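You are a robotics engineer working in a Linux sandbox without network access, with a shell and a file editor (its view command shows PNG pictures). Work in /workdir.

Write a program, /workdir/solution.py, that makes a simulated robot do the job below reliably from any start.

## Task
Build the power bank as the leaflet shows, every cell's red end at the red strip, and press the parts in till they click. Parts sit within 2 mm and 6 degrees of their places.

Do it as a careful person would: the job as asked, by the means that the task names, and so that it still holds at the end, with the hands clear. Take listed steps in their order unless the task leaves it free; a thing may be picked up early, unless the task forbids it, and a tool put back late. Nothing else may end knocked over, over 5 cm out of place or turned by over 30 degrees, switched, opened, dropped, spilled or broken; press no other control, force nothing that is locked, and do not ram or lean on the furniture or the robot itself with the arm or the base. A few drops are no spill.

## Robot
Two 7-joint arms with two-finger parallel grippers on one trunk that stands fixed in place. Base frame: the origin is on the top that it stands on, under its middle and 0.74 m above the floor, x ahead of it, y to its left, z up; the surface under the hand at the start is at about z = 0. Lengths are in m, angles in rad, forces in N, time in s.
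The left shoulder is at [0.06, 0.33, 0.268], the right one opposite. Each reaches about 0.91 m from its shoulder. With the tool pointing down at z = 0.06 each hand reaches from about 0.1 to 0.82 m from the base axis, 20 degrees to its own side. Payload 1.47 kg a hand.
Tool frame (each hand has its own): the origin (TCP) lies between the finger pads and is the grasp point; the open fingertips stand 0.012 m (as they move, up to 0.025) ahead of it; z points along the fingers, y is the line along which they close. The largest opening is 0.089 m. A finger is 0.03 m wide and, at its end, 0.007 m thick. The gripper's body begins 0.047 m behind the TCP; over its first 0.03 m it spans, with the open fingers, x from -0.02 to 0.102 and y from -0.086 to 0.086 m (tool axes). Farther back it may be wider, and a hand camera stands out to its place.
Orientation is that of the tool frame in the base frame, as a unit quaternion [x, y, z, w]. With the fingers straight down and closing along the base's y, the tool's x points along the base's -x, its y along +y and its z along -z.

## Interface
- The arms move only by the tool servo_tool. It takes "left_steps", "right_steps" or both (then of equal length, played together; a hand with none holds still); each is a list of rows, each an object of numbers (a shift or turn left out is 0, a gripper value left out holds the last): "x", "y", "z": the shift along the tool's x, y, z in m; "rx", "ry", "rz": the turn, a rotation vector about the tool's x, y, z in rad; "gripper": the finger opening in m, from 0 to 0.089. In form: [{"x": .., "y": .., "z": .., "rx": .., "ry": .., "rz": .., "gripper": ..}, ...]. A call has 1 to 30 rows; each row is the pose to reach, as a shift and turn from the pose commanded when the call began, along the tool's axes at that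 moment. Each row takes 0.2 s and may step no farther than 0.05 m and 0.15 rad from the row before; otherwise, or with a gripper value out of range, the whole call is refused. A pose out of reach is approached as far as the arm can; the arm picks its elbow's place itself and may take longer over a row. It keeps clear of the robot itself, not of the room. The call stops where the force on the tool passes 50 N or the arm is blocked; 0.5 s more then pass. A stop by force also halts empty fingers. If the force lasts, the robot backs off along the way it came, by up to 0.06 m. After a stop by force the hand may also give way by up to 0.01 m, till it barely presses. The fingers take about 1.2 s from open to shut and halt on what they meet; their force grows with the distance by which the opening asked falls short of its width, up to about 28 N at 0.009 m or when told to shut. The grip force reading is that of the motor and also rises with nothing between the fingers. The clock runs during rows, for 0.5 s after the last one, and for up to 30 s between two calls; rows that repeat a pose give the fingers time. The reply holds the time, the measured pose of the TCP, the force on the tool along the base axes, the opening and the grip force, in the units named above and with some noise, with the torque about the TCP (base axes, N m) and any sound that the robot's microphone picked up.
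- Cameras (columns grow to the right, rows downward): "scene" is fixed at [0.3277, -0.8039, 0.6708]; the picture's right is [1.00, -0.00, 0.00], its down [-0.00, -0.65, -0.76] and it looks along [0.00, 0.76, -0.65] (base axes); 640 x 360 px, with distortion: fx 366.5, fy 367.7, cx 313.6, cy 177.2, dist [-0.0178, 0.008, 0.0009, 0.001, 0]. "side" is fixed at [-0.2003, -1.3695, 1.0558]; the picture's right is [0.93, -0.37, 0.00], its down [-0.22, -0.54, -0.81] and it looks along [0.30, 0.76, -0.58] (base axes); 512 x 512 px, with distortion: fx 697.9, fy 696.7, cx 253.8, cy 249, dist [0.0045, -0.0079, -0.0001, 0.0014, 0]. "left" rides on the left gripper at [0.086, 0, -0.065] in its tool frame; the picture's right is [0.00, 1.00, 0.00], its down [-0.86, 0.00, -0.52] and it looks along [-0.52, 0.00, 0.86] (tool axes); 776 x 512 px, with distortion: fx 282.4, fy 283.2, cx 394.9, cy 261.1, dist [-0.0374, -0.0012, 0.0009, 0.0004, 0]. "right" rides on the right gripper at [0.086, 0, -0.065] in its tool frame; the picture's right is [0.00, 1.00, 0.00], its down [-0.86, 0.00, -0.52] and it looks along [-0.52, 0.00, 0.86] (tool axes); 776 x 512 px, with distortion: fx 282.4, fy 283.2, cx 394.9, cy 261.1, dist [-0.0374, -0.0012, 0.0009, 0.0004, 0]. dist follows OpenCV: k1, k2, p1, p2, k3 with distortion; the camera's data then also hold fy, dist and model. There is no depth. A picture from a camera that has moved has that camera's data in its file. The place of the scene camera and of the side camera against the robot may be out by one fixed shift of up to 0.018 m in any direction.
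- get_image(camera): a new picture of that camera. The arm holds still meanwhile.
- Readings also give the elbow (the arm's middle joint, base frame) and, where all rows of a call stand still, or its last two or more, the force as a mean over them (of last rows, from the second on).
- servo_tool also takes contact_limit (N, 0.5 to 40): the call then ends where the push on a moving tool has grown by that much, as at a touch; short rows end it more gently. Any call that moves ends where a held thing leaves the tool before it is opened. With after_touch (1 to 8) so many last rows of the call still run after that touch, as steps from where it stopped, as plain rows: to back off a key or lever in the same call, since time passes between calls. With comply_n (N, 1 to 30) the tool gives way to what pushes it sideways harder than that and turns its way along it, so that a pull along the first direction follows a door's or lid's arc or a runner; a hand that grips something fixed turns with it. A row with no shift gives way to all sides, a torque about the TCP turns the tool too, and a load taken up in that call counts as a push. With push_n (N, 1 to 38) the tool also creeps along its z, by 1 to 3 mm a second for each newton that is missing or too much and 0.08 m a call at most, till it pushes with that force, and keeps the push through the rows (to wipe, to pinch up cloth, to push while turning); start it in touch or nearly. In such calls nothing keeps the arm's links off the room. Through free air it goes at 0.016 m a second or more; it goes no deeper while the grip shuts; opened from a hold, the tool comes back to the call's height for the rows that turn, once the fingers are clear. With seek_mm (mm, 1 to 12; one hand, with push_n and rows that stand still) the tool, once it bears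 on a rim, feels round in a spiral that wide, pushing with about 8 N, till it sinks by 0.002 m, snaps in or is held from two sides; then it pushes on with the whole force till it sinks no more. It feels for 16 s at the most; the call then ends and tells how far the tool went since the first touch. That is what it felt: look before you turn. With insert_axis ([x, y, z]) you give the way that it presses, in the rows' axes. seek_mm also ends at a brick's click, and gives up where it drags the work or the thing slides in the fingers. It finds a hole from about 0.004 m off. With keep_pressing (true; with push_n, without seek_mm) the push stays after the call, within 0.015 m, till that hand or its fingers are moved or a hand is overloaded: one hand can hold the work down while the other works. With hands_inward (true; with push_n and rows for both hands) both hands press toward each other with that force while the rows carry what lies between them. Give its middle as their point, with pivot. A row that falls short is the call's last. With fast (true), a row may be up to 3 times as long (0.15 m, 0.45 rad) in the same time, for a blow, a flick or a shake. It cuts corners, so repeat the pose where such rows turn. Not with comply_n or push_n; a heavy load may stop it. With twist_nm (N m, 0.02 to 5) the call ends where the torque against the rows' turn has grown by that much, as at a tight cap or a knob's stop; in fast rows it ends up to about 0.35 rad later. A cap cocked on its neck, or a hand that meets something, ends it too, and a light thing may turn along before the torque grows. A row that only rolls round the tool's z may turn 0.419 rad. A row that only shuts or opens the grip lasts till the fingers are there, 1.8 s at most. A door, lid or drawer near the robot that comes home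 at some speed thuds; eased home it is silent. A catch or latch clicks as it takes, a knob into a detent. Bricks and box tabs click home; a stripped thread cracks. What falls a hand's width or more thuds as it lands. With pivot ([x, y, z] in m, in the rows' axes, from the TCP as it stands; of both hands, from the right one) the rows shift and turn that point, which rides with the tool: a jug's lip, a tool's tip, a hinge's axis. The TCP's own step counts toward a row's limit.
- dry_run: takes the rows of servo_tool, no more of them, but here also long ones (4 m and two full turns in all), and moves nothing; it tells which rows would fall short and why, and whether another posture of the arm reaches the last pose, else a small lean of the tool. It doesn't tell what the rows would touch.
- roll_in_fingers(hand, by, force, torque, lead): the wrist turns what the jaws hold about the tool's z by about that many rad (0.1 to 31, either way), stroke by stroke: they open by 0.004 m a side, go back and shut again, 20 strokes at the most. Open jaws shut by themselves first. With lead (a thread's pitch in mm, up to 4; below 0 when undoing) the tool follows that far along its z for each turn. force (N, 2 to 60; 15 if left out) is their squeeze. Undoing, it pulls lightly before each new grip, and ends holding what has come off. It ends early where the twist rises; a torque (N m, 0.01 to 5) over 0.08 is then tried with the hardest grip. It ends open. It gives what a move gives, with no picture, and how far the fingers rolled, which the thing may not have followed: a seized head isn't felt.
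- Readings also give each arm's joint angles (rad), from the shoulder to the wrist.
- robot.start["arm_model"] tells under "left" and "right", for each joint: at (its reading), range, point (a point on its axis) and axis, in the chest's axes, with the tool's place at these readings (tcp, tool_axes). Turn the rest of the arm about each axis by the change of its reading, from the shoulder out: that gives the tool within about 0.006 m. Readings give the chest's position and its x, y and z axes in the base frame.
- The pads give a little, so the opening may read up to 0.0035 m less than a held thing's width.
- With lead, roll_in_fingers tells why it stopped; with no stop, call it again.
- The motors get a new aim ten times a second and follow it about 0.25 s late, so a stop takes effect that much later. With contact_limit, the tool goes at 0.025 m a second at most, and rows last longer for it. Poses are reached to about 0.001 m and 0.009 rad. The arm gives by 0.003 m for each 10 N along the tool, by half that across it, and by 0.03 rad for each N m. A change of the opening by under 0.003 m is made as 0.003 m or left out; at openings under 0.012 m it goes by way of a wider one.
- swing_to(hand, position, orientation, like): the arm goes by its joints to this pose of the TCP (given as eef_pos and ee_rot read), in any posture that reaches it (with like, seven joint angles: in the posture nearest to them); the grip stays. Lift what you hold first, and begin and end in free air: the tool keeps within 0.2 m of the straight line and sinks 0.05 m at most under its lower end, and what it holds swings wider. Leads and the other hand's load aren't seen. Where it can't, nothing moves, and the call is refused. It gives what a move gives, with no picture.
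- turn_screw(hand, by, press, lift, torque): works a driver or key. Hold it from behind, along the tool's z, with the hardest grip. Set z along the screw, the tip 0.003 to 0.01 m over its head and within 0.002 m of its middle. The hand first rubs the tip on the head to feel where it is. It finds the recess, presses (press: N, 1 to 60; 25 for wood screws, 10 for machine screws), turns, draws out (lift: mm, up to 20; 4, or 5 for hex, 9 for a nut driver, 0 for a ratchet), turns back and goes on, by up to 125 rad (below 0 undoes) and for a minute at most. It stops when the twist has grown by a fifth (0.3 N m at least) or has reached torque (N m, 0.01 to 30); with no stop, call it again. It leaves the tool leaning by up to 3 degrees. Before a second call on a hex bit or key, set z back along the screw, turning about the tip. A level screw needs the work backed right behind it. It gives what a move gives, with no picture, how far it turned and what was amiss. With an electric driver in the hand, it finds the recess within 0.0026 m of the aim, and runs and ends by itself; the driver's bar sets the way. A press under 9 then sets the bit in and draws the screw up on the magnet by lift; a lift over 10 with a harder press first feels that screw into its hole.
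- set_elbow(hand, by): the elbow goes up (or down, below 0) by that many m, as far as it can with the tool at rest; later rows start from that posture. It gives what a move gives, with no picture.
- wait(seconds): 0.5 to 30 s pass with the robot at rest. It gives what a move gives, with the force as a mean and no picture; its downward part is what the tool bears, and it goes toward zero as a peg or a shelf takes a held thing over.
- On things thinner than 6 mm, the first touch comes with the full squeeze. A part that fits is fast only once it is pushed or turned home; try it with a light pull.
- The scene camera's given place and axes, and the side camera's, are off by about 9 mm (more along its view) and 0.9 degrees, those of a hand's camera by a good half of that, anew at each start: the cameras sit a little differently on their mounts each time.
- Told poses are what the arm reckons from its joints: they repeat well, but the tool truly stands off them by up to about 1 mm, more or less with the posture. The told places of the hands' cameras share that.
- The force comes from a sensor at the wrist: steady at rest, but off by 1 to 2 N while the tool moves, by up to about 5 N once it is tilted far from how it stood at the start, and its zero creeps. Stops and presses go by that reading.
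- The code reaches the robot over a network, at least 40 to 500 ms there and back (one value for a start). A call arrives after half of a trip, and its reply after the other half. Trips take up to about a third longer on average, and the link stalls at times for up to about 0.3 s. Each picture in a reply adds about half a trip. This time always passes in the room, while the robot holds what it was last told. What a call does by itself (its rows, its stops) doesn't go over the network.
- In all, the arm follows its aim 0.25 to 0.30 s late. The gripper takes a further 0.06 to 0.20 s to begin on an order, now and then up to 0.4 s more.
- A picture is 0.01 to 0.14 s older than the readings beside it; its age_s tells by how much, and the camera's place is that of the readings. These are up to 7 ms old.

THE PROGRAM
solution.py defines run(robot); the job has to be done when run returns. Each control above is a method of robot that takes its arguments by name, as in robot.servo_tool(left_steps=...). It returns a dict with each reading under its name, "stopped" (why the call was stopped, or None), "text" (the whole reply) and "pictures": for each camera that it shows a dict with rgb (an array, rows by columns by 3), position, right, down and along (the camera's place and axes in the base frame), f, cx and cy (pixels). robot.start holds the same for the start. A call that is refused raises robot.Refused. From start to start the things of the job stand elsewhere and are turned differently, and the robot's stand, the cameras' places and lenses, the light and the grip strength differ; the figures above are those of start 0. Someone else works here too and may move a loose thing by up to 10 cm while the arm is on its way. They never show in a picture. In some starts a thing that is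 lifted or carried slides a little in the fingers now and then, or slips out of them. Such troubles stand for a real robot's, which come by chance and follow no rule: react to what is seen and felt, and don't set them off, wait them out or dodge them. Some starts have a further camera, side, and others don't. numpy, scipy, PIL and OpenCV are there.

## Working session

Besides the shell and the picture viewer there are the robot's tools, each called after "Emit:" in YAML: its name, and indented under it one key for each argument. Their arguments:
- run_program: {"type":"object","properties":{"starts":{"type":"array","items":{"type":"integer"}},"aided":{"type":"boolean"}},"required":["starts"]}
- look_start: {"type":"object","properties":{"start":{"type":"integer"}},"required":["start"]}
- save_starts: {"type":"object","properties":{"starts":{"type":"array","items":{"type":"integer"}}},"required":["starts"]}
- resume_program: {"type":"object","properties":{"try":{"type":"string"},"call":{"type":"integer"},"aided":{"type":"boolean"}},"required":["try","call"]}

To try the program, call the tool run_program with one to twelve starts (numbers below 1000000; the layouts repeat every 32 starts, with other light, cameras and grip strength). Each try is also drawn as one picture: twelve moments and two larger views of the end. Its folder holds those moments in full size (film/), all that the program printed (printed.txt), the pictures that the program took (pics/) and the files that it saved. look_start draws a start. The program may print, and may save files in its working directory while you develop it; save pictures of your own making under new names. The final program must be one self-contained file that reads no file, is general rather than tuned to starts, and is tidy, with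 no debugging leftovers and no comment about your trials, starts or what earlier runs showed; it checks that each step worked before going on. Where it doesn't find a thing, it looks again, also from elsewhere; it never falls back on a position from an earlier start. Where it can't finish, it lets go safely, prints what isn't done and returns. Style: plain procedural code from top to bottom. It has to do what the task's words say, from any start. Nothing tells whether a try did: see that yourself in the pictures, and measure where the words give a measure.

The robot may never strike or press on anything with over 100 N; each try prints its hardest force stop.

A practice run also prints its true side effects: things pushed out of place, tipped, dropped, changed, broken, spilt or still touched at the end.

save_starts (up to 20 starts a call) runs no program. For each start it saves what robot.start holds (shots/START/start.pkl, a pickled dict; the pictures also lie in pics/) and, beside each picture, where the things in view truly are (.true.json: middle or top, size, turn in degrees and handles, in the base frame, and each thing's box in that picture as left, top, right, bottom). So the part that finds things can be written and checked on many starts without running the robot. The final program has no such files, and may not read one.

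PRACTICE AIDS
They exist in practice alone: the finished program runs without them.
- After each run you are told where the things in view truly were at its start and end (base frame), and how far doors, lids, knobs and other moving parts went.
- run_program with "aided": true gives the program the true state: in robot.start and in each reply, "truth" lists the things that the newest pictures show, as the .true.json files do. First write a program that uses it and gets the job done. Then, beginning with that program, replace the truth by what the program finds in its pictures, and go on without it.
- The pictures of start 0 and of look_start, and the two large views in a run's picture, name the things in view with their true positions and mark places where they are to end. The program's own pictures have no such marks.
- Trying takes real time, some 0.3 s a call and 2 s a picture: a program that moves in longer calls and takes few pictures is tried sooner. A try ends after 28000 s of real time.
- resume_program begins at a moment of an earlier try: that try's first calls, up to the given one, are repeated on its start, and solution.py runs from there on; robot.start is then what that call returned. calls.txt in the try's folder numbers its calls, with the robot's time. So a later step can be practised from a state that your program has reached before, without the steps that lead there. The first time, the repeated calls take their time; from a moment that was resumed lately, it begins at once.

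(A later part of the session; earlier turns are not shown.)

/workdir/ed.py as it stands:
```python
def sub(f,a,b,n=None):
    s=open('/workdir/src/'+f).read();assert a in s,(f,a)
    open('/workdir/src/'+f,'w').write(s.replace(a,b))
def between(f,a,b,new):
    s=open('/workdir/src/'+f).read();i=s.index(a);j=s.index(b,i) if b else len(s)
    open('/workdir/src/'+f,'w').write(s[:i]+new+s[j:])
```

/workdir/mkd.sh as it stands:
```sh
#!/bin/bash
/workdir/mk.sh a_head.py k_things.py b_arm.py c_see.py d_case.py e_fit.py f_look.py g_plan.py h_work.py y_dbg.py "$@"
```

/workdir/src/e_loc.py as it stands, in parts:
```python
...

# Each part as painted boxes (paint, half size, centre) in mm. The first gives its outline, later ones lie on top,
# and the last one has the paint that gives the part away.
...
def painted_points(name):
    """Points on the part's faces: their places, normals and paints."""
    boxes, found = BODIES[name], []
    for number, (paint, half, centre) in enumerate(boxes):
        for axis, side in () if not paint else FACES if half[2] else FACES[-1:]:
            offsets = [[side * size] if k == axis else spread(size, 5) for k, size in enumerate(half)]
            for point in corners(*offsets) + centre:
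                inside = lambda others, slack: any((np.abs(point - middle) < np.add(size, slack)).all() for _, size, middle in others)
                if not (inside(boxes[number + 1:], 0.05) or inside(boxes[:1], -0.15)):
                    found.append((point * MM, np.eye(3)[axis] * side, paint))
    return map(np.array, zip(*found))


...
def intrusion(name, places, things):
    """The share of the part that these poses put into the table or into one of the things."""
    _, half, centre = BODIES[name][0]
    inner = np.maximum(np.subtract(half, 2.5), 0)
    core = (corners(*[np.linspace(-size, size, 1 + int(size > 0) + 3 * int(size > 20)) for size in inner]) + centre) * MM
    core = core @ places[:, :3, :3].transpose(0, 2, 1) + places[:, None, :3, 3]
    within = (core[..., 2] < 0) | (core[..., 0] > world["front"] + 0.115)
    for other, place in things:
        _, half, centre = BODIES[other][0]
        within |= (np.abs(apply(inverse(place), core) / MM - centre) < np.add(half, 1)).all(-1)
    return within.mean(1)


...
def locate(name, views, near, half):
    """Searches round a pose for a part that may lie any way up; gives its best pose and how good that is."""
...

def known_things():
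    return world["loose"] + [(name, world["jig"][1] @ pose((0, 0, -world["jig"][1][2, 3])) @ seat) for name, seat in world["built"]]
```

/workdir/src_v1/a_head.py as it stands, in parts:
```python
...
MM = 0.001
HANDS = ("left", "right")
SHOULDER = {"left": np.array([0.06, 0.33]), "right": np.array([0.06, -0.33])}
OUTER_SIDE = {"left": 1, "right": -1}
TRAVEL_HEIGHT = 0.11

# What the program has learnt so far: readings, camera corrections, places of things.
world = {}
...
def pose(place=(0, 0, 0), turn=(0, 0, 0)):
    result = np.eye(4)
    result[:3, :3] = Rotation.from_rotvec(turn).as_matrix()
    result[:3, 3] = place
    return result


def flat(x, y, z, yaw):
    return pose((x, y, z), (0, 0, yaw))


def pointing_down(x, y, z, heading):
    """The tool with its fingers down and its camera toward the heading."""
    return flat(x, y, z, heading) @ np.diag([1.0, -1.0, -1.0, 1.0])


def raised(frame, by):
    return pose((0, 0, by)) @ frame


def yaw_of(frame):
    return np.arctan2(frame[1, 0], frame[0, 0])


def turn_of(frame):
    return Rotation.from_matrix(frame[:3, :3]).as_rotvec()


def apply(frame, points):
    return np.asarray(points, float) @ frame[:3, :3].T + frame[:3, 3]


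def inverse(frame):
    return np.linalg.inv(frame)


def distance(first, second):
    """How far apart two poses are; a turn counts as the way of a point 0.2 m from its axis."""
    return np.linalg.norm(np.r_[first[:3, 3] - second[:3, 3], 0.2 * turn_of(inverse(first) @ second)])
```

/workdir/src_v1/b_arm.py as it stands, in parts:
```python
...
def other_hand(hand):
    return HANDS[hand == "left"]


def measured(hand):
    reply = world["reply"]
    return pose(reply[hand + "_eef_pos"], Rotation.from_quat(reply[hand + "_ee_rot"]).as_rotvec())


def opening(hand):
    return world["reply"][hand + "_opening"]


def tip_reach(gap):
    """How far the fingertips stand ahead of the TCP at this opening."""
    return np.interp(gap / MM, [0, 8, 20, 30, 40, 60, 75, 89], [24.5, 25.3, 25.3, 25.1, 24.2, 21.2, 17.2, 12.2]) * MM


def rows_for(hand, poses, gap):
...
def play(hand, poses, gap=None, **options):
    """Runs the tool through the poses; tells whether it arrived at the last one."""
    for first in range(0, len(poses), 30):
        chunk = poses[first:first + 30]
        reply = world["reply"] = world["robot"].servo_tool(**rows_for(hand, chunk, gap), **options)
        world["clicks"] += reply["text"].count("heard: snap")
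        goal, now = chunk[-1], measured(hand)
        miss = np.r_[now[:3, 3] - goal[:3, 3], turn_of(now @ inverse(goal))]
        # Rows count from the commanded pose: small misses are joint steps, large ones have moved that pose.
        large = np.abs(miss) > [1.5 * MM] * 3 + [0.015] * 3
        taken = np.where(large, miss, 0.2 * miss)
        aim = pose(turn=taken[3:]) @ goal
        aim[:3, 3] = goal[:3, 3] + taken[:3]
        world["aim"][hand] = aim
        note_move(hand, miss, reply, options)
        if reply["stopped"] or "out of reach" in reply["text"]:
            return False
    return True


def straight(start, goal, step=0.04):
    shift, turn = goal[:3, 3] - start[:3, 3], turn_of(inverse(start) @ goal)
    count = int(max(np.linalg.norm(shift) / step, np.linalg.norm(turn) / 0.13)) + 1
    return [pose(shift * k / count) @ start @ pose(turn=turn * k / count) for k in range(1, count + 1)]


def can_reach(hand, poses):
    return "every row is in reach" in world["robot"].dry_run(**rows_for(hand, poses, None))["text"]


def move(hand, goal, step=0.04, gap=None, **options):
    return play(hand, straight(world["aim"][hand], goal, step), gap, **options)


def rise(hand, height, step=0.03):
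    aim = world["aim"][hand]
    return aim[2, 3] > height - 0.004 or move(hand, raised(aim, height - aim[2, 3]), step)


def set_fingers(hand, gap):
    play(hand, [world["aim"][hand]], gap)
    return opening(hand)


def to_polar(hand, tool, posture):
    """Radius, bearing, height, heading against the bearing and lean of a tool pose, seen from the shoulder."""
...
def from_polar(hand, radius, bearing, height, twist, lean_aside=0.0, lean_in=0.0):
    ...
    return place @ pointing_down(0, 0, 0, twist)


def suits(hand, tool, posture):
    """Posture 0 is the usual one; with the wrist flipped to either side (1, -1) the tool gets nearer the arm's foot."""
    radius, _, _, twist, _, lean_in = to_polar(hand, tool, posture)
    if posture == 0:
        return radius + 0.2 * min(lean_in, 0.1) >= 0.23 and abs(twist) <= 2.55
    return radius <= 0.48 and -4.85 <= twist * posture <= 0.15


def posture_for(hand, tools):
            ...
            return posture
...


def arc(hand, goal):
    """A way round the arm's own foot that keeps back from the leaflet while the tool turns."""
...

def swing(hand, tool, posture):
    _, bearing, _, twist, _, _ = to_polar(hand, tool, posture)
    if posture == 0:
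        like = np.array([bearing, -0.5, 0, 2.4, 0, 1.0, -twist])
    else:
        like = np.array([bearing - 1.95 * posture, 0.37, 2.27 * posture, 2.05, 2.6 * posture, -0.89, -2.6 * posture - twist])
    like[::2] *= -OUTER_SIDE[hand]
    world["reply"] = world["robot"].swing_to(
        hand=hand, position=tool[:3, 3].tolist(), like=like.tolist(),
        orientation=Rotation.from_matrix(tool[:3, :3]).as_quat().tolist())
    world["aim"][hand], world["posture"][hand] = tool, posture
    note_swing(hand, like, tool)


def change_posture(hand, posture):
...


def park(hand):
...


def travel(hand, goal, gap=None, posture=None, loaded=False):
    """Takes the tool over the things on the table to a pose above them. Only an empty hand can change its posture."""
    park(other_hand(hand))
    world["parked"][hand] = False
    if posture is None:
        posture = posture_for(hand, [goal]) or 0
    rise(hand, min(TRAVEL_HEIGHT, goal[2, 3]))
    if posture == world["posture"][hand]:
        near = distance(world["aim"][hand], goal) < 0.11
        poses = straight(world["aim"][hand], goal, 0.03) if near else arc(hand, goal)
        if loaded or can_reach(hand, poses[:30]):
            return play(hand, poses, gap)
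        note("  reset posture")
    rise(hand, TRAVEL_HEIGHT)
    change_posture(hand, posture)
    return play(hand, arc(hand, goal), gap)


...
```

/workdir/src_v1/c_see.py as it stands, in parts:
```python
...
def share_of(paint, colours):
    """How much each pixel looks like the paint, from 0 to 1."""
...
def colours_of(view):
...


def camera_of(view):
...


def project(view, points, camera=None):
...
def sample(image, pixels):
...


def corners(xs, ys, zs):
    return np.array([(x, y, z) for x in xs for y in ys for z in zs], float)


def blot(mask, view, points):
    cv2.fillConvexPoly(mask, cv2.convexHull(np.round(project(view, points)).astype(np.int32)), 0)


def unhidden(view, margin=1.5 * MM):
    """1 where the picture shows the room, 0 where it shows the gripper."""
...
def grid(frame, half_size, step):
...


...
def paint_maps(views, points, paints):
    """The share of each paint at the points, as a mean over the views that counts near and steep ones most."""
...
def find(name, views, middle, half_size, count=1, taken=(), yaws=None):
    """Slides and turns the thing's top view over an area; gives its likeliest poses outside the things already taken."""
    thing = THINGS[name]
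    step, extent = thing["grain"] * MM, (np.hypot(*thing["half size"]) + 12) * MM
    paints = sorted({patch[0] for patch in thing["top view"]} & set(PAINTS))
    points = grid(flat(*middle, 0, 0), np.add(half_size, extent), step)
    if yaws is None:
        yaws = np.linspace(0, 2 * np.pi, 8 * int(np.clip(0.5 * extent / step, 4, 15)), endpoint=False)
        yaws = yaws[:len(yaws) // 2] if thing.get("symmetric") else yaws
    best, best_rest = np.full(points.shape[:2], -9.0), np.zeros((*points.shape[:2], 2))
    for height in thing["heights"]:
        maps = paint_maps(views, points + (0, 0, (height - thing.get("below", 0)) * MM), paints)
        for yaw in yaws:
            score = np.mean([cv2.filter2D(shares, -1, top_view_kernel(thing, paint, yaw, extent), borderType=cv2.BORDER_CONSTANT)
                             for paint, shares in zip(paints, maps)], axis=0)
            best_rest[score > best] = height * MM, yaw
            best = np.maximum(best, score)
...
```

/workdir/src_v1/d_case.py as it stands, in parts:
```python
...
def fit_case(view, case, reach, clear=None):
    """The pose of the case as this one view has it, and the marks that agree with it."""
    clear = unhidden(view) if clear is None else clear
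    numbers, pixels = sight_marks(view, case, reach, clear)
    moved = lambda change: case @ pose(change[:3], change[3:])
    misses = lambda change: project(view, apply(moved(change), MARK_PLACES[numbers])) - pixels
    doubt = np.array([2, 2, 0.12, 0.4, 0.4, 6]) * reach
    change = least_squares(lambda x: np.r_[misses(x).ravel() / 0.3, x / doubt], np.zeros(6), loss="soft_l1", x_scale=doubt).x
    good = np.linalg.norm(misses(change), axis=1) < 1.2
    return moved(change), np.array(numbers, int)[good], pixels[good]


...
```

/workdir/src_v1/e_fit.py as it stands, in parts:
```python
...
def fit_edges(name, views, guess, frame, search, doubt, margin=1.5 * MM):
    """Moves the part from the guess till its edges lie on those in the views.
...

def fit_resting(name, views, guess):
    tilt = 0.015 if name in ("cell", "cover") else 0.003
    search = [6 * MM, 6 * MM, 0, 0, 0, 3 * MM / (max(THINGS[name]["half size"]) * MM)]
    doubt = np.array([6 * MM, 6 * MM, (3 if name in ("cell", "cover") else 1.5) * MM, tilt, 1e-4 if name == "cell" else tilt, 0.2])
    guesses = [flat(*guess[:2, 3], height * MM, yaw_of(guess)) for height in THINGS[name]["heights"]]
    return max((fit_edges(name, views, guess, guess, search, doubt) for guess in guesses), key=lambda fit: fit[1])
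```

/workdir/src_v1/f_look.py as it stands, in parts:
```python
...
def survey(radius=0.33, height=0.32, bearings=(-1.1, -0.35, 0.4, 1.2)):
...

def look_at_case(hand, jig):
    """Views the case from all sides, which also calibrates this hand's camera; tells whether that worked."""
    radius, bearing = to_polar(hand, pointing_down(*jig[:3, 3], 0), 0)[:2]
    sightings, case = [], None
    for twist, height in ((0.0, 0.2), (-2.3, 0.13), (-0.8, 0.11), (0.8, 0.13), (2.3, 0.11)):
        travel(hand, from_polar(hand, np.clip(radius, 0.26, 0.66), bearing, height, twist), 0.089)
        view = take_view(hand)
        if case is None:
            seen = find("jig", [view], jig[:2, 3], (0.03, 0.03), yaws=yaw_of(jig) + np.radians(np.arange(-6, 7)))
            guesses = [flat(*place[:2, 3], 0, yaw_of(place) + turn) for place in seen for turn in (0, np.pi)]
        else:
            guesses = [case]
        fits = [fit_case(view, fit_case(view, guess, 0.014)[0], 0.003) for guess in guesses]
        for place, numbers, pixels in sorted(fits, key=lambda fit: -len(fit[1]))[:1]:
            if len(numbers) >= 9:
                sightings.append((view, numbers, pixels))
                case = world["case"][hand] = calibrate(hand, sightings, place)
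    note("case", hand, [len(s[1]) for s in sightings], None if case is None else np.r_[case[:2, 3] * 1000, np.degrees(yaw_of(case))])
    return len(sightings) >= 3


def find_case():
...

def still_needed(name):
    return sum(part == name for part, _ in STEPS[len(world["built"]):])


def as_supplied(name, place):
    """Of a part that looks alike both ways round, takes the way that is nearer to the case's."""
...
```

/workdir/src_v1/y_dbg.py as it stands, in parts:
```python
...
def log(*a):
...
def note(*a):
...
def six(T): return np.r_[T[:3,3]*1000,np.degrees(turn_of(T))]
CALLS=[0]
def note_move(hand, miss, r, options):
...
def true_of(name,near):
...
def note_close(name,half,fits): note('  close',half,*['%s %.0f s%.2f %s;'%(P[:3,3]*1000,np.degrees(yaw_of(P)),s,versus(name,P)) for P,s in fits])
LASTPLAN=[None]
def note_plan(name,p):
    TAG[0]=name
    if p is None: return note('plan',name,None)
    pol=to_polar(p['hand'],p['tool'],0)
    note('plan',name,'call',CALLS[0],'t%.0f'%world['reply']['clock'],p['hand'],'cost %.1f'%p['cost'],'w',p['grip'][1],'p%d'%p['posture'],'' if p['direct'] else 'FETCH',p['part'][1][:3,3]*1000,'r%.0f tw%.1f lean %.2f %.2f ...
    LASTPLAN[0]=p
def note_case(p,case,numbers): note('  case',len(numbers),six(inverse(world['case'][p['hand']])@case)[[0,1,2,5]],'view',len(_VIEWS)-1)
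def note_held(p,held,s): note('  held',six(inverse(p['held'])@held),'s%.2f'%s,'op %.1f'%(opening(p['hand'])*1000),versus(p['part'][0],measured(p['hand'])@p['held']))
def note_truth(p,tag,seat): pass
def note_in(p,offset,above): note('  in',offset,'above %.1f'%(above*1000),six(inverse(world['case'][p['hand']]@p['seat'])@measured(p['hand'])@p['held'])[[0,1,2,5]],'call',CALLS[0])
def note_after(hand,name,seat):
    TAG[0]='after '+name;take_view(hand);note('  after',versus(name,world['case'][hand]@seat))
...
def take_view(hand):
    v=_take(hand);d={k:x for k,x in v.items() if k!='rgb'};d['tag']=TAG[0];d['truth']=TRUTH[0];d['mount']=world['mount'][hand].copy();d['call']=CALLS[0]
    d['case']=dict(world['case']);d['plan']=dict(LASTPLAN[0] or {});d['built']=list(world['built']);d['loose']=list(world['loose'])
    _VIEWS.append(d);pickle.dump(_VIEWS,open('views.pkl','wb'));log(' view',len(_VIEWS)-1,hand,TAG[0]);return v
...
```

```bash
cd /workdir; export OMP_NUM_THREADS=1; cat > src/k_things.py <<'E'
# ---------------------------------------------------------------- the things

# Mixtures of red, green and blue in which a part stands out from what is round it.
TINTS = {"light": (1, 0, 0), "shade": (0, -1, 0), "red": (1, -1, 0), "orange": (1, 0, -1), "yellow": (0.5, 0.5, -1),
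         "purple": (1, -0.6, 0), "green": (-0.3, 1, -0.7), "not orange": (-1, 0, 1)}
CELL_RADIUS = 9.2
ALONG_X, ALONG_Y = 0.0, np.pi / 2

# Each thing's frame lies in the middle of its top face (a cell's on its axis); all sizes are in mm.
#   half size, depth, peak: its extent round, below and above the frame;  heights: where the frame may lie at rest
#   top view: painted patches (paint, half size, centre), later ones on top, to be seen that far "below" the frame
#   rims: rectangles (tint, half size, centre) of its top face that hold more of the tint than their surroundings
#   body: painted boxes; the first gives its outline, later ones lie on top, the last has its most telling paint
#   least score, least likeness: how well its top view or its body has to match the pictures
#   alike: how many of ALIKE_TURNS leave its shape the same;  contacts: the side, along y, that has to face the cells
#   grips: (heading of the hand's camera, width, depth of the fingertips, height that they must keep in the case
#           or None where they don't fit into it, drawback)
#   slack: how far it may stop short of where it is let go, and still be in its seat
THINGS = {
    "jig": {
        "half size": (126, 57), "heights": [13], "grain": 3, "least score": 0.2,
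        "top view": [("wood", (126, 57), (0, 0)), ("dark", (110, 42), (0, 0))]},
    "cover": {
        "half size": (110, 42), "depth": 15.5, "peak": 21.5, "heights": [20], "grain": 3, "least score": 0.4,
        "top view": [("orange", (110, 42), (0, 0)), ("", (45, 10), (0, 0)), ("", (9, 13.5), (83.5, 0))],
        "rims": [("orange", (110, 42), (0, 0)), ("not orange", (8.9, 13.9), (83.5, 0))],
        "body": [("orange", (110, 42, 7.75), (0, 0, -7.75)), ("", (45, 16, 0), (0, 0, 0)), ("dark", (36, 7, 0), (0, 0, 21.5)),
                 ("not orange", (8, 13, 0), (83.5, 0, 0)), ("orange", (8, 13, 0), (-83.5, 0, 0))],
        "least likeness": 0.7, "grips": [(ALONG_X, 16, -7.5, 0, 0)], "clicks": True},
    "bar": {
        "half size": (88, 9), "depth": 3, "heights": [17, 5], "grain": 2.5, "least score": 0.45,
        "top view": [("yellow", (88, 9), (0, 0))], "rims": [("yellow", (88, 9), (0, 0))],
        "body": [("yellow", (88, 9, 1.5), (0, 0, -1.5))], "least likeness": 0.7, "alike": 4,
        "grips": [(ALONG_X, 18, 3.5, 34, 0)], "clicks": True},
    "cell": {
        "half size": (9.2, 32.5), "depth": 9.2, "peak": 8.7, "heights": [12], "grain": 2, "least score": 0.36,
        "top view": [("green", (9.2, 32.5), (0, 0)), ("red", (9.2, 4), (0, 28.5))],
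        "body": [("green", (8.8, 32.5, 7), (0, 0, 0)), ("red", (8.8, 4, 7), (0, 28.5, 0)), ("green", (8.8, 24, 7), (0, -4, 0))],
        "least likeness": 0.66, "clicks": True,
        "grips": [(ALONG_X, 65, 3, 33.5, 0), (ALONG_Y, 18.4, 2, None, 0), (ALONG_Y, 18, -2.2, None, 2)]},
    "red strip": {
        "half size": (85, 2), "depth": 17, "heights": [21], "grain": 2, "least score": 0.2,
        "top view": [("red", (85, 2), (0, 0))], "rims": [("red", (85, 2), (0, 0))],
        "body": [("red", (85, 2, 8.5), (0, 0, -8.5))], "least likeness": 0.62, "alike": 4, "contacts": -1,
        "grips": [(ALONG_X, 4, 6, 30.5, 0)]},
    "plate": {
        "half size": (1.5, 29), "depth": 19, "heights": [23], "grain": 2, "least score": 0.2,
        "top view": [("orange", (3, 29), (0, 0))], "below": 8, "rims": [("orange", (1.5, 29), (0, 0))],
        "body": [("orange", (1.5, 29, 9.5), (0, 0, -9.5)), ("not orange", (1.5, 5.5, 2.4), (0, 13, -12.3)),
                 ("not orange", (1.5, 5.5, 2.4), (0, -13, -12.3)), ("orange", (1.5, 29, 3), (0, 0, -3))],
        "least likeness": 0.68, "alike": 2, "grips": [(ALONG_Y, 3, 7, 31.5, 0)]},
    "key": {
        "half size": (10, 2), "depth": 19, "heights": [23], "grain": 1.5, "least score": 0.12,
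        "top view": [("purple", (10, 3), (0, 0))], "below": 6, "rims": [("purple", (10, 2), (0, 0))],
        "body": [("purple", (10, 2, 9.5), (0, 0, -9.5))], "least likeness": 0.6, "alike": 8,
        "grips": [(ALONG_X, 4, 6, 31, 0)]},
    "board": {
        "half size": (14, 25), "depth": 8.5, "peak": 0.7, "heights": [22.5, 10], "grain": 1.5, "least score": 0.28,
        "top view": [("navy", (14, 25), (0, 0)), ("dark", (6, 16), (-7, 0)),
                     ("grey", (6.4, 6.5), (7.6, 12.9)), ("grey", (6.4, 6.5), (7.6, -12.9))],
        "rims": [("light", (6.4, 6.5), (7.6, 12.9)), ("light", (6.4, 6.5), (7.6, -12.9))],
        "body": [("navy", (14, 25, 0.8), (0, 0, -7.7)), ("", (6, 19, 2), (-7, 0, -5)),
                 ("grey", (6.4, 6.5, 3.5), (7.6, 12.9, -3.5)), ("grey", (6.4, 6.5, 3.5), (7.6, -12.9, -3.5)),
                 ("navy", (14, 2, 0), (0, 23, -6.9))],
        "least likeness": 0.52, "grips": [(ALONG_X, 39, 4.5, 0, 0), (ALONG_Y, 28, 7.5, None, 1)], "slack": 2.3, "clicks": True},
    "display": {
        "half size": (9, 14), "depth": 8, "heights": [18, 10], "grain": 1.5, "least score": 0.3,
        "top view": [("grey", (9, 14), (0, 0)), ("green", (9, 2), (0, -12))],
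        "rims": [("light", (9, 14), (0, 0)), ("shade", (7.5, 10.7), (0, 1.2)), ("green", (9, 2.3), (0, -11.8))],
        "body": [("grey", (9, 14, 4), (0, 0, -4)), ("dark", (7.5, 10.5, 0), (0, 1.2, 0)), ("green", (9, 2, 4), (0, -12, -4))],
        "least likeness": 0.62, "grips": [(ALONG_X, 28, 4, 0, 0), (ALONG_Y, 18, 4, None, 0)], "grip shift": 4,
        "slack": 1.6, "clicks": True},
    "white strip": {
        "half size": (85, 2), "depth": 17, "heights": [21], "grain": 2, "least score": 0.18,
        "top view": [("white", (85, 2), (0, 0))], "rims": [("light", (85, 2), (0, 0))],
        "body": [("white", (85, 2, 8.5), (0, 0, -8.5))], "least likeness": 0.66, "alike": 4, "contacts": 1,
        "grips": [(ALONG_X, 4, 6, 30.5, 0)]},
    "lens": {
        "half size": (10, 2), "depth": 19, "heights": [23], "grain": 1.5, "least score": 0.3,
        "top view": [("white", (10, 2), (0, 0))], "rims": [("light", (10, 2), (0, 0))],
        "body": [("white", (10, 2, 9.5), (0, 0, -9.5)), ("", (5.5, 2, 5.5), (0, 0, -9.5)), ("yellow", (1.4, 2, 1.4), (0, 0, -9.5))],
        "least likeness": 0.64, "alike": 8, "grips": [(ALONG_X, 4, 6, 31, 0)]},
}
ALIKE_TURNS = [pose(turn=(0, quarters * np.pi / 2, 0)) @ flat(0, 0, 0, yaw) for quarters in (0, 2, 1, -1) for yaw in (0, np.pi)]

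# The leaflet's steps: each part with the place of its frame in the case's frame, in mm.
BAYS = [-93.0 + 21.4 * k for k in range(8)]
STEPS = ([("red strip", (-18.5, 35.2, 32)), ("white strip", (-18.5, -35.2, 32)), ("board", (86, 0, 23.5)),
          ("display", (84, 0, 32)), ("plate", (105, 0, 34)), ("lens", (86, -37.5, 34)), ("key", (86, 37.5, 34))]
         + [("cell", (x, 0, 24)) for x in BAYS] + [("bar", (-18.5, 0, 36.5)), ("cover", (0, 0, 38.7))])

# The empty case in its jig, alike on both sides of its x axis: blocks (x from, x to, y from, y to, top) in mm.
CASE_BLOCKS = ([(-126, 126, 0, 57, 13), (-108, 108, 0, 40, 15), (-120, -92, 30, 51, 24), (92, 120, 30, 51, 24),
                (-108, 75, 37.5, 40, 30), (-108, -105, 0, 40, 30), (67.5, 70, 0, 40, 30), (-110, -104, 0, 13, 37),
                (66, 71, 0, 13, 37), (74, 78, 34, 41, 35), (94, 98, 34, 41, 35), (102, 108, 27, 32, 35)]
               + [(x + 9.7, x + 11.7, 0, 32, 25) for x in BAYS[:-1]])


def box_corners(name, place):
    thing = THINGS[name]
    x, y = thing["half size"]
    return apply(place, corners((-x, x), (-y, y), (-thing["depth"], CELL_RADIUS * (name == "cell"))) * MM)


def upright(place):
    return place[2, 2] > np.cos(0.07)


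def open_seats(name):
    seats = [pose(np.multiply(place, MM)) for part, place in STEPS if part == name]
    return [seat for seat in seats if not any(np.array_equal(seat, taken) for _, taken in world["built"])]


def known_things():
    return world["loose"] + [(name, world["case"]["left"] @ seat) for name, seat in world["built"]]


E
python3 - <<'E'
from ed import *
sub('c_see.py','''def corners(xs, ys, zs):
    return np.array([(x, y, z) for x in xs for y in ys for z in zs], float)


''','')
sub('a_head.py','def distance(','''def corners(xs, ys, zs):
    return np.array([(x, y, z) for x in xs for y in ys for z in zs], float)


def distance(''')
sub('a_head.py','TRAVEL_HEIGHT = 0.11\n','TRAVEL_HEIGHT = 0.11\nCARRY_HEIGHT = 0.056\n')
sub('c_see.py','thing.get("symmetric")','"alike" in thing')
f='e_loc.py'
between(f,'# Each part as painted boxes','FACES =','')
sub(f,'BODIES[name]','THINGS[name]["body"]');sub(f,'BODIES[other]','THINGS[other]["body"]')
between(f,'def known_things',None,'''def roughness(views, place, side):
    """How rough this side of a strip looks along its middle; 1 is between plain and set with contacts, or unseen."""
    face = place @ pose((0, side * 2 * MM, -8.5 * MM), (-side * np.pi / 2, 0, 0))
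    points, found = grid(face, (0.075, 0.004), 0.5 * MM), [(0.3, 1.0)]
    for view in views:
        eye, pixels = apply(inverse(face), camera_of(view)[:3, 3]), project(view, points)
        clear = sample(unhidden(view, 0.006), pixels) > 0.99
        logs = np.log(sample(colours_of(view), pixels).mean(-1) + 0.1)
        if clear.mean() > 0.5:
            found.append((eye[2] / np.linalg.norm(eye), np.abs(logs - cv2.blur(logs, (15, 1)))[clear].mean() / 0.02))
    return max(found)[1]


def way_round(name, place, views, before, turns=None):
    """Of the poses that look alike: an upright one, or else the one that is least turned from the pose before."""
    thing = THINGS[name]
    if name == "cell":
        return place @ pose(turn=(0, np.arctan2(place[2, 0], place[2, 2]), 0))
    middle = pose((0, 0, -thing["depth"] / 2 * MM))
    poses = [place @ middle @ turn @ inverse(middle) for turn in turns or ALIKE_TURNS[:thing.get("alike", 1)]]
    if "contacts" in thing:
        poses = sorted(poses, key=lambda other: roughness(views, other, thing["contacts"]))[2:]
    return min(poses, key=lambda other: (other[2, 2] < 0.8, np.linalg.norm(turn_of(inverse(before) @ other))))


''')
sub('d_case.py','0.4, 0.4, 6])','0.4, 0.4, 2.5])')
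between('e_fit.py','def fit_resting',None,'''def fit_resting(name, views, guess, heights):
    half_size, loosely = THINGS[name]["half size"], name in ("cell", "cover")
    tilt, lengthwise = 0.015 if loosely else 0.003, (16 if half_size[0] > 80 else 6) * MM
    search = [lengthwise, 6 * MM, 0, 0, 0, 3 / max(half_size)]
    doubt = np.array([lengthwise, 6 * MM, (3 if loosely else 1.5) * MM, tilt, 1e-4 if name == "cell" else tilt, 0.2])
    guesses = [flat(*guess[:2, 3], height * MM, yaw_of(guess)) for height in heights]
    place, support = max((fit_edges(name, views, guess, guess, search, doubt) for guess in guesses), key=lambda fit: fit[1])
    return flat(*place[:3, 3], yaw_of(place)), support


''')
f='b_arm.py'
sub(f,'''        note_move(hand, miss, reply, options)
''','''        if opening(hand) > 1.5 * MM or "left the tool" in reply["text"]:
            world["last hold"][hand] = now
        note_move(hand, miss, reply, options)
''')
sub(f,'''    radius, _, _, twist, _, lean_in = to_polar(hand, tool, posture)
    if posture == 0:''','''    radius, bearing, _, twist, _, lean_in = to_polar(hand, tool, posture)
    if posture == 0:''')
sub(f,"return radius <= 0.48 and -4.85 <= twist * posture <= 0.15","return radius <= 0.48 and -4.85 <= twist * posture <= 0.15 and abs(bearing - 1.95 * posture) <= 2.6")
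between(f,'def can_reach','def move(','''def can_reach(hand, poses):
    few = poses[::-1][::len(poses) // 31 + 1][::-1]
    return "every row is in reach" in world["robot"].dry_run(**rows_for(hand, few, None))["text"]


''')
between(f,'def travel',None,'''def travel(hand, goal, gap=None, posture=None):
    """Takes the empty hand over the things on the table to a pose above them; tells whether it got there."""
    park(other_hand(hand))
    world["parked"][hand] = False
    if posture is None:
        posture = posture_for(hand, [goal]) or 0
    rise(hand, min(TRAVEL_HEIGHT, goal[2, 3]))
    if posture == world["posture"][hand] and can_reach(hand, way_to(hand, goal)):
        return play(hand, way_to(hand, goal), gap)
    rise(hand, TRAVEL_HEIGHT)
    change_posture(hand, posture)
    return can_reach(hand, arc(hand, goal)) and play(hand, arc(hand, goal), gap)


def start_up(robot):
    world.update({"robot": robot, "reply": robot.start, "clicks": 0, "front": 0.40, "located": None, "unmeasured": False,
                  "mount": {hand: np.zeros(6) for hand in HANDS}})
    world.update({key: {} for key in ("aim", "posture", "parked", "case", "sighted", "last hold", "last place", "holds")})
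    world.update({key: [] for key in ("loose", "built", "refused")})
    for hand in HANDS:
        swing(hand, from_polar(hand, 0.33, 0.3 * OUTER_SIDE[hand], 0.32, 0.0), 0)
        world["parked"][hand] = False


''')
sub(f,'def swing(','''def way_to(hand, goal):
    return straight(world["aim"][hand], goal, 0.03) if distance(world["aim"][hand], goal) < 0.11 else arc(hand, goal)


def swing(''')
f='f_look.py'
sub(f,'''    radius, bearing = to_polar(hand, pointing_down(*jig[:3, 3], 0), 0)[:2]
    sightings, case = [], None
    for twist, height in ((0.0, 0.2), (-2.3, 0.13), (-0.8, 0.11), (0.8, 0.13), (2.3, 0.11)):
        travel(hand, from_polar(hand, np.clip(radius, 0.26, 0.66), bearing, height, twist), 0.089)
        view = take_view(hand)
''','''    sightings, case = [], None
    for twist, height, along in ((0, 0.2, 0), (-2.3, 0.13, 0), (-0.8, 0.11, 0), (0, 0.12, -0.07), (0, 0.12, 0.07),
                                 (0.8, 0.13, 0), (2.3, 0.11, 0)):
        view = view_from_above(hand, apply(jig, (along, 0, 0)), height, twist)
''')
sub(f,'def look_at_case','''def view_from_above(hand, point, height, twist):
    radius, bearing = to_polar(hand, pointing_down(min(point[0], world["front"]), point[1], 0, 0), 0)[:2]
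    travel(hand, from_polar(hand, np.clip(radius, 0.26, 0.66), np.clip(bearing, -1.9, 1.9), height, twist), 0.089)
    return take_view(hand)


def look_at_case''')
between(f,'def still_needed',None,'''def as_supplied(name, place, before):
    """Of a part that looks alike both ways round from above, takes the way that is nearer to the pose before."""
    against = np.cos(yaw_of(place) - yaw_of(before)) < 0
    return place @ flat(0, 0, 0, np.pi) if "alike" in THINGS[name] and against else place


def find_loose_parts():
    world["loose"] = []
    for name in filter(open_seats, THINGS):
        found = find(name, world["survey"], (0.26, 0), (0.25, 0.8), len(open_seats(name)), [world["jig"]] + world["loose"])
        world["loose"] += [(name, as_supplied(name, place, world["jig"][1])) for place in found]


def look_closely(name, views, before):
    """Renews what is known of such parts round this pose, and farther round if none is there; tells whether it saw one."""
    middle, known = before[:2, 3], world["loose"]
    for half in (0.035, 0.13):
        world["loose"] = [part for part in known if part[0] != name or np.abs(part[1][:2, 3] - middle).max() > half - 0.005]
        count = max(len(open_seats(name)) - sum(other == name for other, _ in world["loose"]), 1)
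        fits = [fit_resting(name, views, place, THINGS[name]["heights"])
                for place in find(name, views, middle, (half, half), count, [world["jig"]] + world["loose"])]
        note_close(name, half, fits)
        found = [(name, as_supplied(name, place, before)) for place, support in fits if support > 0.55]
        world["loose"] += found
        if found:
            return True
    world["loose"] = [part for part in known if part[1] is not before]
    return False


def look_round(name, before):
    """Views a place from four sides and searches it for a part that lies any way up; tells whether it found one."""
    thing, near = THINGS[name], before
    world["last place"][name] = before
    for _ in range(3):
        hand = min(HANDS, key=lambda hand: abs(np.linalg.norm(near[:2, 3] - SHOULDER[hand]) - 0.4) + 0.1 * world["parked"][hand])
        views = [view_from_above(hand, near[:3, 3], 0.12, twist) for twist in (-2.3, -0.8, 0.8, 2.3)]
        place, likeness = locate(name, views, near, 0.16)
        note_located(name, place, likeness)
        if likeness < thing["least likeness"] - 0.08:
            return False
        if np.linalg.norm(place[:2, 3] - near[:2, 3]) < 0.06:
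            break
        near = place
    if likeness < thing["least likeness"]:
        return False
    place = way_round(name, place, views, before)
    if upright(place):
        fine, support = fit_resting(name, views, place, [place[2, 3] / MM])
        note_close(name, 0, [(fine, support)])
        place = fine if support > 0.6 and distance(fine, place) < 0.02 else place
    world["located"], world["unmeasured"] = (name, place), thing.get("alike") == 8
    world["loose"].append(world["located"])
    return True


def search_again(name, number):
    """Looks over the whole table from new places, then round where the part was last, then into the case."""
    survey(*[(0.33, 0.32), (0.30, 0.22), (0.38, 0.26)][number])
    find_loose_parts()
    before = world["last place"].get(name, world["jig"][1])
    if sum(other == name for other, _ in world["loose"]) < len(open_seats(name)):
        spots = [pose((0.1 * number * np.cos(turn), 0.1 * number * np.sin(turn), 0)) @ before for turn in (0, 2.1, -2.1)]
        any(look_round(name, spot) for spot in spots[:3 if number else 1] + [world["jig"][1]])
        world["last place"][name] = before


''')
E
cat > src/g_plan.py <<'E'
# ---------------------------------------------------------------- choosing a grasp

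GRIPPER_BODY = np.r_[corners([0.105], (-0.03, 0.03), [-0.05]), corners((-0.02, 0.02), (-0.065, 0.065), [-0.047])]
FINGER_PLAY = 0.006


def lowest_fingertip(tool, width):
    outer = width / 2 + FINGER_PLAY + 0.007
    return apply(tool, corners((-0.015, 0.015), (-outer, outer), [tip_reach(width)]))[:, 2].min()


def tip_offset(hand, tool):
    return apply(tool, (0, 0, 0.025))[:2] - SHOULDER[hand]


def least_radius(hand, tool):
    """About how near to the arm's foot the fingertips get with the tool turned like this."""
    _, _, _, twist, _, lean_in = to_polar(hand, tool, 0)
    return 0.165 - 0.15 * lean_in + 0.03 * max(-np.cos(twist), 0)


def awkwardness(hand, tool, margin=0.0):
    """0 where the arm reaches the pose with ease, more where it may not, infinite where it is not to try."""
    radius = np.linalg.norm(tip_offset(hand, tool))
    short, body = least_radius(hand, tool) + margin - radius, apply(tool, GRIPPER_BODY)
    by_trunk = np.linalg.norm(body[:, :2], axis=1).min() < 0.06
    to_other_arm = np.linalg.norm(body[:, :2] - SHOULDER[other_hand(hand)], axis=1).min()
    if short > 0.03 or radius > 0.72 or by_trunk or to_other_arm < 0.07 or posture_for(hand, [tool]) is None:
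        return np.inf
    into_leaflet = (body[:, 0] - 0.4 * body[:, 2]).max() - world["front"] - 0.11
    return (max(short, 0) / 0.01 + max(radius - 0.5, 0) / 0.1 + max(into_leaflet, 0) / 0.005
            + 8 * (to_other_arm < 0.15) + 0.2 * (not suits(hand, tool, 0)))


def obstacles(part):
    """Points on the case and on the other things near this part."""
    points = [apply(world["case"]["left"], grid(flat((x0 + x1) / 2, side * (y0 + y1) / 2, top, 0), ((x1 - x0) / 2, (y1 - y0) / 2),
                                                min(x1 - x0, y1 - y0, 8) / 2) * MM)
              for x0, x1, y0, y1, top in CASE_BLOCKS for side in (-1, 1)]
    for name, place in [other for other in known_things() if other is not part]:
        thing = THINGS[name]
        top = grid(np.eye(4), thing["half size"], min(4, *thing["half size"]))
        if name == "cell":
            top[..., 2] = np.sqrt(np.maximum(CELL_RADIUS ** 2 - top[..., 0] ** 2, 0))
            points.append(apply(place, top * MM))
        else:
            points += [apply(place, (top + (0, 0, height)) * MM) for height in (0, -thing["depth"])]
        if name == "cover":
            points.append(apply(place, grid(flat(0, 0, thing["peak"], 0), (44, 8), 4) * MM))
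    points = np.concatenate([some.reshape(-1, 3) for some in points])
    return np.r_[points[np.linalg.norm(points - part[1][:3, 3], axis=1) < 0.2], [(0, 0, -1)]]


def clearance(tool, width, points):
    """How far the points are from the room that the open fingers and the gripper's body sweep on their way in."""
    x, y, z = apply(inverse(tool), points).T
    behind = tip_reach(width) - z
    fingers = np.max([np.abs(x) - 0.015, np.abs(y) - width / 2 - FINGER_PLAY - 0.0075 - 0.15 * behind, -behind], axis=0)
    body = np.max([np.abs(x - 0.041) - 0.063, np.abs(y) - 0.07, z + 0.045], axis=0)
    return min(fingers.min(), body.min())


def usual_holds(name):
    """The part's own grips from above, also slid along the fingers and leant."""
    thing, holds = THINGS[name], []
    for heading, width, depth, rim, drawback in thing["grips"]:
        by_ends = name == "cell" and heading == ALONG_X
        slides = (0, -7, 7) if by_ends else (0, -12, 12, -22, 22) if name == "cell" else (0,)
        pitches = (0,) if by_ends or max(thing["half size"]) > 40 else (0, -8, 8, -16, 16, -23, 23)
        spins = (0, -8, 8, -16, 16, -23, 23) if name == "cell" else (0,)
        for flip, slide, pitch, spin in itertools.product((0, np.pi), slides, pitches, spins):
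            tips = pointing_down(thing.get("grip shift", 0) * MM * (heading == ALONG_X), 0, -depth * MM, heading + flip)
            grasp = tips @ pose((slide * MM, 0, 0), (0, np.radians(pitch), 0)) @ pose((0, 0, -tip_reach(width * MM)))
            holds.append({"cost": drawback + (abs(pitch) + abs(spin)) / 12 + abs(slide) / 15, "grasp": grasp,
                          "spin": np.radians(spin), "width": width * MM, "rim": rim, "thin": depth > thing["depth"] - 2})
    return holds


def other_holds(name):
    """Grips across any two faces of a part, from any side."""
    half, holds = np.array([*THINGS[name]["half size"], THINGS[name]["depth"] / 2]), []
    for across, inward, beside in itertools.permutations(range(3)):
        reach = half[beside]
        slides = [0] + [0.5 * reach, 0.75 * reach, reach + 6, reach + 11.5] * int(reach > 3)
        bites = [6, 3.5] if half[inward] > 3.5 else [2 * half[inward] - 0.7]
        for side, flip, slide, bite in itertools.product((-1, 1), (-1, 1), {*slides, *np.negative(slides)}, bites):
            grasp, width, overlap = np.eye(4), 2 * half[across] * MM, reach + 15 - abs(slide)
            grasp[:3, 1], grasp[:3, 2] = flip * np.eye(3)[across], side * np.eye(3)[inward]
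            grasp[:3, 0] = np.cross(grasp[:3, 1], grasp[:3, 2])
            grasp[:3, 3] = apply(grasp, (slide, 0, bite - half[inward] - tip_reach(width) / MM)) * MM - (0, 0, half[2] * MM)
            cost = 3 + abs(slide) / 40 + (overlap < 10) + 2 * (overlap < 5) + (bite < bites[0])
            if width < 0.06:
                holds.append({"cost": cost, "grasp": grasp, "spin": 0, "width": width, "rim": None, "thin": len(bites) == 1})
    return holds


def holds_for(name):
    if name not in world["holds"]:
        holds = usual_holds(name) + ([] if name in ("cell", "cover") else other_holds(name))
        world["holds"][name] = sorted(holds, key=lambda hold: hold["cost"])
    return world["holds"][name]


def gripper_points(hold):
    inner, tip = hold["width"] / 2, tip_reach(hold["width"])
    fingers = corners(np.linspace(-0.015, 0.015, 7), (-inner - 0.008, -inner, inner, inner + 0.008), tip - np.arange(0, 0.07, 0.005))
    body = corners(np.linspace(-0.03, 0.112, 7), np.linspace(-0.09, 0.09, 7), (-0.04, -0.08, -0.12))
    return apply(hold["grasp"], np.r_[fingers, body])


def second_hold(name, first):
    """The best hold from above for the other hand while this one lasts, and its cost."""
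    if "second" not in first:
        first["second"] = (np.inf, None)
        for hold in holds_for(name):
            if hold["grasp"][2, 2] < -0.999 and hold["cost"] < first["second"][0]:
                room = min(clearance(one["grasp"], one["width"], gripper_points(other)) for one, other in ((hold, first), (first, hold)))
                cost = hold["cost"] + max(4 - room / MM, 0)
                if room > 0.9 * MM and cost < first["second"][0]:
                    first["second"] = (cost, hold)
    return first["second"]


def was_refused(hand, posture, tool):
    return any((hand, posture) == refusal[:2] and distance(tool, refusal[2]) < 0.025 for refusal in world["refused"])


def hover_over(hand, tool, back):
    """The pose from which the camera has the grasp in the middle of its picture, moved off the arm's foot if need be."""
    hover = tool @ pose((0, 0, -back))
    out = tip_offset(hand, hover)
    short = max(least_radius(hand, hover) + 0.02, 0.19) - np.linalg.norm(out)
    return pose(np.r_[out / np.linalg.norm(out) * max(short, 0), 0]) @ hover


def plans_with(hand, part, hold, tool, seat):
    """The ways for this arm to take the part with this tool pose: straight to its seat, or to set it down first."""
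    name, place = part
    hover, seated = hover_over(hand, tool, 0.12 if name == "cover" else 0.085), world["case"][hand] @ seat @ hold["grasp"]
    fits_in = hold["rim"] is not None and (upright(place) or name in ("cell", "bar", "cover"))
    for posture in (0, 1, -1):
        if all(suits(hand, spot, posture) for spot in (tool, hover)) and not was_refused(hand, posture, tool):
            detour = awkwardness(hand, seated) if fits_in and suits(hand, seated, posture) else np.inf
            direct = detour < 6 and not was_refused(hand, posture, seated)
            cost = (detour if direct else 6) + 0.5 * (posture != world["posture"][hand]) + 0.05 * abs(posture)
            yield {"cost": cost + 2 * (posture != 0 and hold["grasp"][2, 2] > -0.8), "hand": hand, "posture": posture,
                   "part": part, "hold": hold, "tool": tool, "hover": hover, "seated": seated, "direct": direct,
                   "held": inverse(hold["grasp"]), "gap": hold["width"] + 2 * FINGER_PLAY}


def choose_grasp(name, seat):
    """The best part, hand and hold to fill this seat; a part that has fallen comes first."""
    best = {"cost": np.inf}
    for part in [part for part in world["loose"] if part[0] == name]:
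        place, others, located = part[1], obstacles(part), part is world["located"]
        ground = np.clip(box_corners(*part)[:, 2].min(), 0, 4 * MM)
        for hold in holds_for(name):
            cost, width = hold["cost"] + 20 * (not located), hold["width"]
            if cost >= best["cost"]:
                break
            tool = place @ pose(turn=(0, hold["spin"], 0)) @ hold["grasp"]
            too_low = ground + MM - lowest_fingertip(tool, width)
            if tool[2, 2] > -0.75 or too_low > (5 if hold["thin"] else 2) * MM:
                continue
            cost += max(too_low / MM - 2, 0) + 1.5 * max(2 - clearance(tool, width, others) / MM, 0)
            cost += 15 * (located and world["unmeasured"] and width < 18 * MM)
            if hold["grasp"][2, 2] > -0.8 and cost < best["cost"]:
                cost += second_hold(name, hold)[0]
            for hand in HANDS:
                effort = cost + 0.3 * min(distance(world["aim"][hand], tool) / 0.15, 3)
                effort += awkwardness(hand, tool) if effort < best["cost"] else 0
                for plan in plans_with(hand, part, hold, raised(tool, max(too_low, 0)), seat) if effort < best["cost"] else ():
                    best = min(best, dict(plan, cost=plan["cost"] + effort), key=lambda plan: plan["cost"])
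    return best if best["cost"] < np.inf else None


def free_spots(plan):
    """Poses for setting the held part down upright on bare table, the best first."""
    hand, name, step = plan["hand"], plan["part"][0], 0.006
    points = grid(flat(0.28, 0, 0, 0), (0.24, 0.48), step)
    bare = (paint_maps(world["survey"], points, ["white"])[0] > 0.6) & (points[..., 0] < world["front"] + 0.11)
    for other, place in [world["jig"]] + world["loose"]:
        bare &= (np.abs(apply(inverse(place), points)[..., :2]) / MM > np.maximum(THINGS[other]["half size"], 15)).any(-1)
    room = cv2.distanceTransform(np.pad(bare, 1).astype(np.uint8), cv2.DIST_L2, 5)[1:-1, 1:-1] * step
    footprint, spots = grid(np.eye(4), THINGS[name]["half size"], min(THINGS[name]["half size"])) * MM, []
    for point in points[::4, ::4][room[::4, ::4] > 0.03]:
        for turn in (0, np.pi / 2, -np.pi / 2, np.pi):
            spot = flat(*point[:2], THINGS[name]["depth"] * MM, yaw_of(world["jig"][1]) + 0.95 * turn)
            space, tool = sample(room, (apply(spot, footprint) - points[0, 0])[..., :2] / step).min(), spot @ inverse(plan["held"])
            if space > 0.012 and np.linalg.norm(point) > 0.17 and suits(hand, tool, plan["posture"]):
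                cost = awkwardness(hand, tool, 0.08) + max(0.04 - space, 0) / 0.005
                spots.append((cost + 0.4 * abs(turn) + 3 * np.linalg.norm(point - world["jig"][1][:3, 3]), spot))
    return [spot for cost, spot in sorted(spots, key=lambda spot: spot[0]) if cost < np.inf]


def meeting_poses(plan, second):
    """Poses of both tools for handing the part over beyond the case, each hand from its own side, the best first."""
    giver, taker = plan["hand"], other_hand(plan["hand"])
    grasps, middle = (inverse(plan["held"]), second["grasp"]), (0, 0, -THINGS[plan["part"][0]]["depth"] / 2 * MM)
    onward = Rotation.align_vectors([(0, OUTER_SIDE[taker], 0)], [grasps[0][:3, 2] - grasps[1][:3, 2]])[0].as_rotvec()
    choices = []
    for roll, swivel in itertools.product(np.arange(16) * np.pi / 8, (0, -0.35, 0.35)):
        place = flat(world["front"] + 0.02, 0, 0, swivel) @ pose(turn=(0, roll, 0)) @ pose(turn=onward) @ inverse(pose(middle))
        bodies = np.concatenate([apply(place @ grasp, GRIPPER_BODY) for grasp in grasps] + [box_corners(plan["part"][0], place)])
        tools = [raised(place, 0.075 - bodies[:, 2].min()) @ grasp for grasp in grasps]
        if max(tool[2, 2] for tool in tools) < 0.1 and suits(giver, tools[0], plan["posture"]) and suits(taker, tools[1], 0):
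            twists = [to_polar(hand, tool, 0)[3] for hand, tool in zip((giver, taker), tools)]
            choices.append((2 * (tools[0][2, 2] + tools[1][2, 2]) + abs(swivel) + 0.1 * np.square(twists).sum(), tools))
    return [tools for _, tools in sorted(choices, key=lambda choice: choice[0])]


E
cat > src/h_work.py <<'E'
# ---------------------------------------------------------------- handling a part

def holding(plan):
    width = plan["hold"]["width"]
    return abs(opening(plan["hand"]) - width) < min(max(width / 2, 2 * MM), 3 * MM)


def carried_over(plan, tool):
    """The pose above this one at which the held part clears the things on the table."""
    return raised(tool, CARRY_HEIGHT - box_corners(plan["part"][0], tool @ plan["held"])[:, 2].min())


def carry(plan, goal):
    """Takes the held part to a pose above the things; tells whether it arrived there."""
    hand = plan["hand"]
    if not (rise(hand, carried_over(plan, world["aim"][hand])[2, 3], 0.02) and holding(plan)):
        return False
    return play(hand, way_to(hand, goal)) and holding(plan)


def sight_case(plan, view, least_marks, held=()):
    """Renews the case's place from this picture, as the arm's own errors change with its pose."""
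    hand, clear = plan["hand"], unhidden(view)
    case = world["case"][hand]
    for name, place in [*held] + [(name, case @ seat) for name, seat in world["built"] if name in ("cell", "bar")]:
        blot(clear, view, box_corners(name, place))
    seen, numbers, _ = fit_case(view, case, 0.002, clear)
    note_case(plan, seen, numbers)
    if len(numbers) >= least_marks and distance(seen, case) < 4 * MM:
        world["case"][hand] = flat(*seen[:2, 3], 0, yaw_of(seen))


def look_at_seat(plan):
    hand = plan["hand"]
    if travel(hand, carried_over(plan, plan["seated"]), 0.089, plan["posture"]):
        sight_case(plan, take_view(hand), 3)
        world["sighted"][hand] = (plan["posture"], plan["seated"])
    else:
        world["refused"].append((hand, plan["posture"], plan["seated"]))


def look_at_part(plan):
    """Brings the hand over the part, and looks at it from two places unless it was seen all round just now."""
    hand, hover, (name, place) = plan["hand"], plan["hover"], plan["part"]
    asides = [hover @ pose(shift) for shift in ((-0.07, 0, 0), (0, 0.06, 0), (0, -0.06, 0))]
    asides = [aside for aside in asides if awkwardness(hand, aside, 0.02) < 0.25 + awkwardness(hand, hover, 0.02)
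              and suits(hand, aside, plan["posture"])]
    located, views = plan["part"] is world["located"], []
    for spot in [hover] if located else asides[:1] + [hover]:
        arrived = travel(hand, spot, max(plan["gap"], 0.06), plan["posture"])
        if arrived and not located:
            views.append(take_view(hand))
    if not arrived:
        world["refused"].append((hand, plan["posture"], plan["tool"]))
    elif located or look_closely(name, views, place):
        return True
    else:
        look_round(name, place)
    return False


def approach(plan):
    near, close = (plan["tool"] @ pose((0, 0, -back)) for back in (0.045, 0.004))
    last = straight(close, plan["tool"] @ pose((0, 0, 0.003 * plan["hold"]["thin"])), 0.0015)
    return straight(world["aim"][plan["hand"]], near, 0.02), straight(near, close, 0.005) + last


def prepare(name, seat):
    """Chooses a part and a grasp, checks both on the spot and leaves the hand over it; gives that plan, or None."""
    searches, seen = 0, False
    for _ in range(40):
        plan = choose_grasp(name, seat)
        note_plan(name, plan)
        if plan is None:
            if searches == 3:
                return None
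            search_again(name, searches)
            searches, seen = searches + 1, False
            continue
        hand = plan["hand"]
        posture, sighted = world["sighted"].get(hand, (None, None))
        if plan["direct"] and name != "cell" and (posture != plan["posture"] or distance(sighted, plan["seated"]) > 0.04):
            look_at_seat(plan)
        elif not seen or distance(plan["hover"], world["aim"][hand]) > 0.035 or plan["posture"] != world["posture"][hand]:
            seen = look_at_part(plan)
        elif can_reach(hand, sum(approach(plan), [])):
            return plan
        else:
            note("  no reach")
            world["refused"].append((hand, plan["posture"], plan["tool"]))
    return None


def close_on(plan):
    """Moves the open fingers in and shuts them on the part; tells whether they hold it."""
    hand, tool, hold = plan["hand"], plan["tool"], plan["hold"]
    down, last = approach(plan)
    set_fingers(hand, plan["gap"])
    touched = play(hand, down) and not play(hand, last, contact_limit=4)
    short = apply(inverse(measured(hand)), tool[:3, 3])
    note("  short", short * 1000, touched)
    if np.linalg.norm(short) < (3.5 if hold["thin"] else 2.5) * MM:
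        if touched:
            move(hand, measured(hand) @ pose((0, 0, tip_reach(plan["gap"]) - tip_reach(hold["width"]) - 0.4 * MM)))
        set_fingers(hand, 0)
        plan["held"] = pose(apply(inverse(measured(hand)), tool[:3, 3]) * (1, 0, not (touched and hold["thin"]))) @ plan["held"]
    if not holding(plan):
        world["refused"].append((hand, plan["posture"], tool))
        let_go(plan)
    return holding(plan)


def let_go(plan, gap=None):
    hand = plan["hand"]
    set_fingers(hand, gap or plan["gap"])
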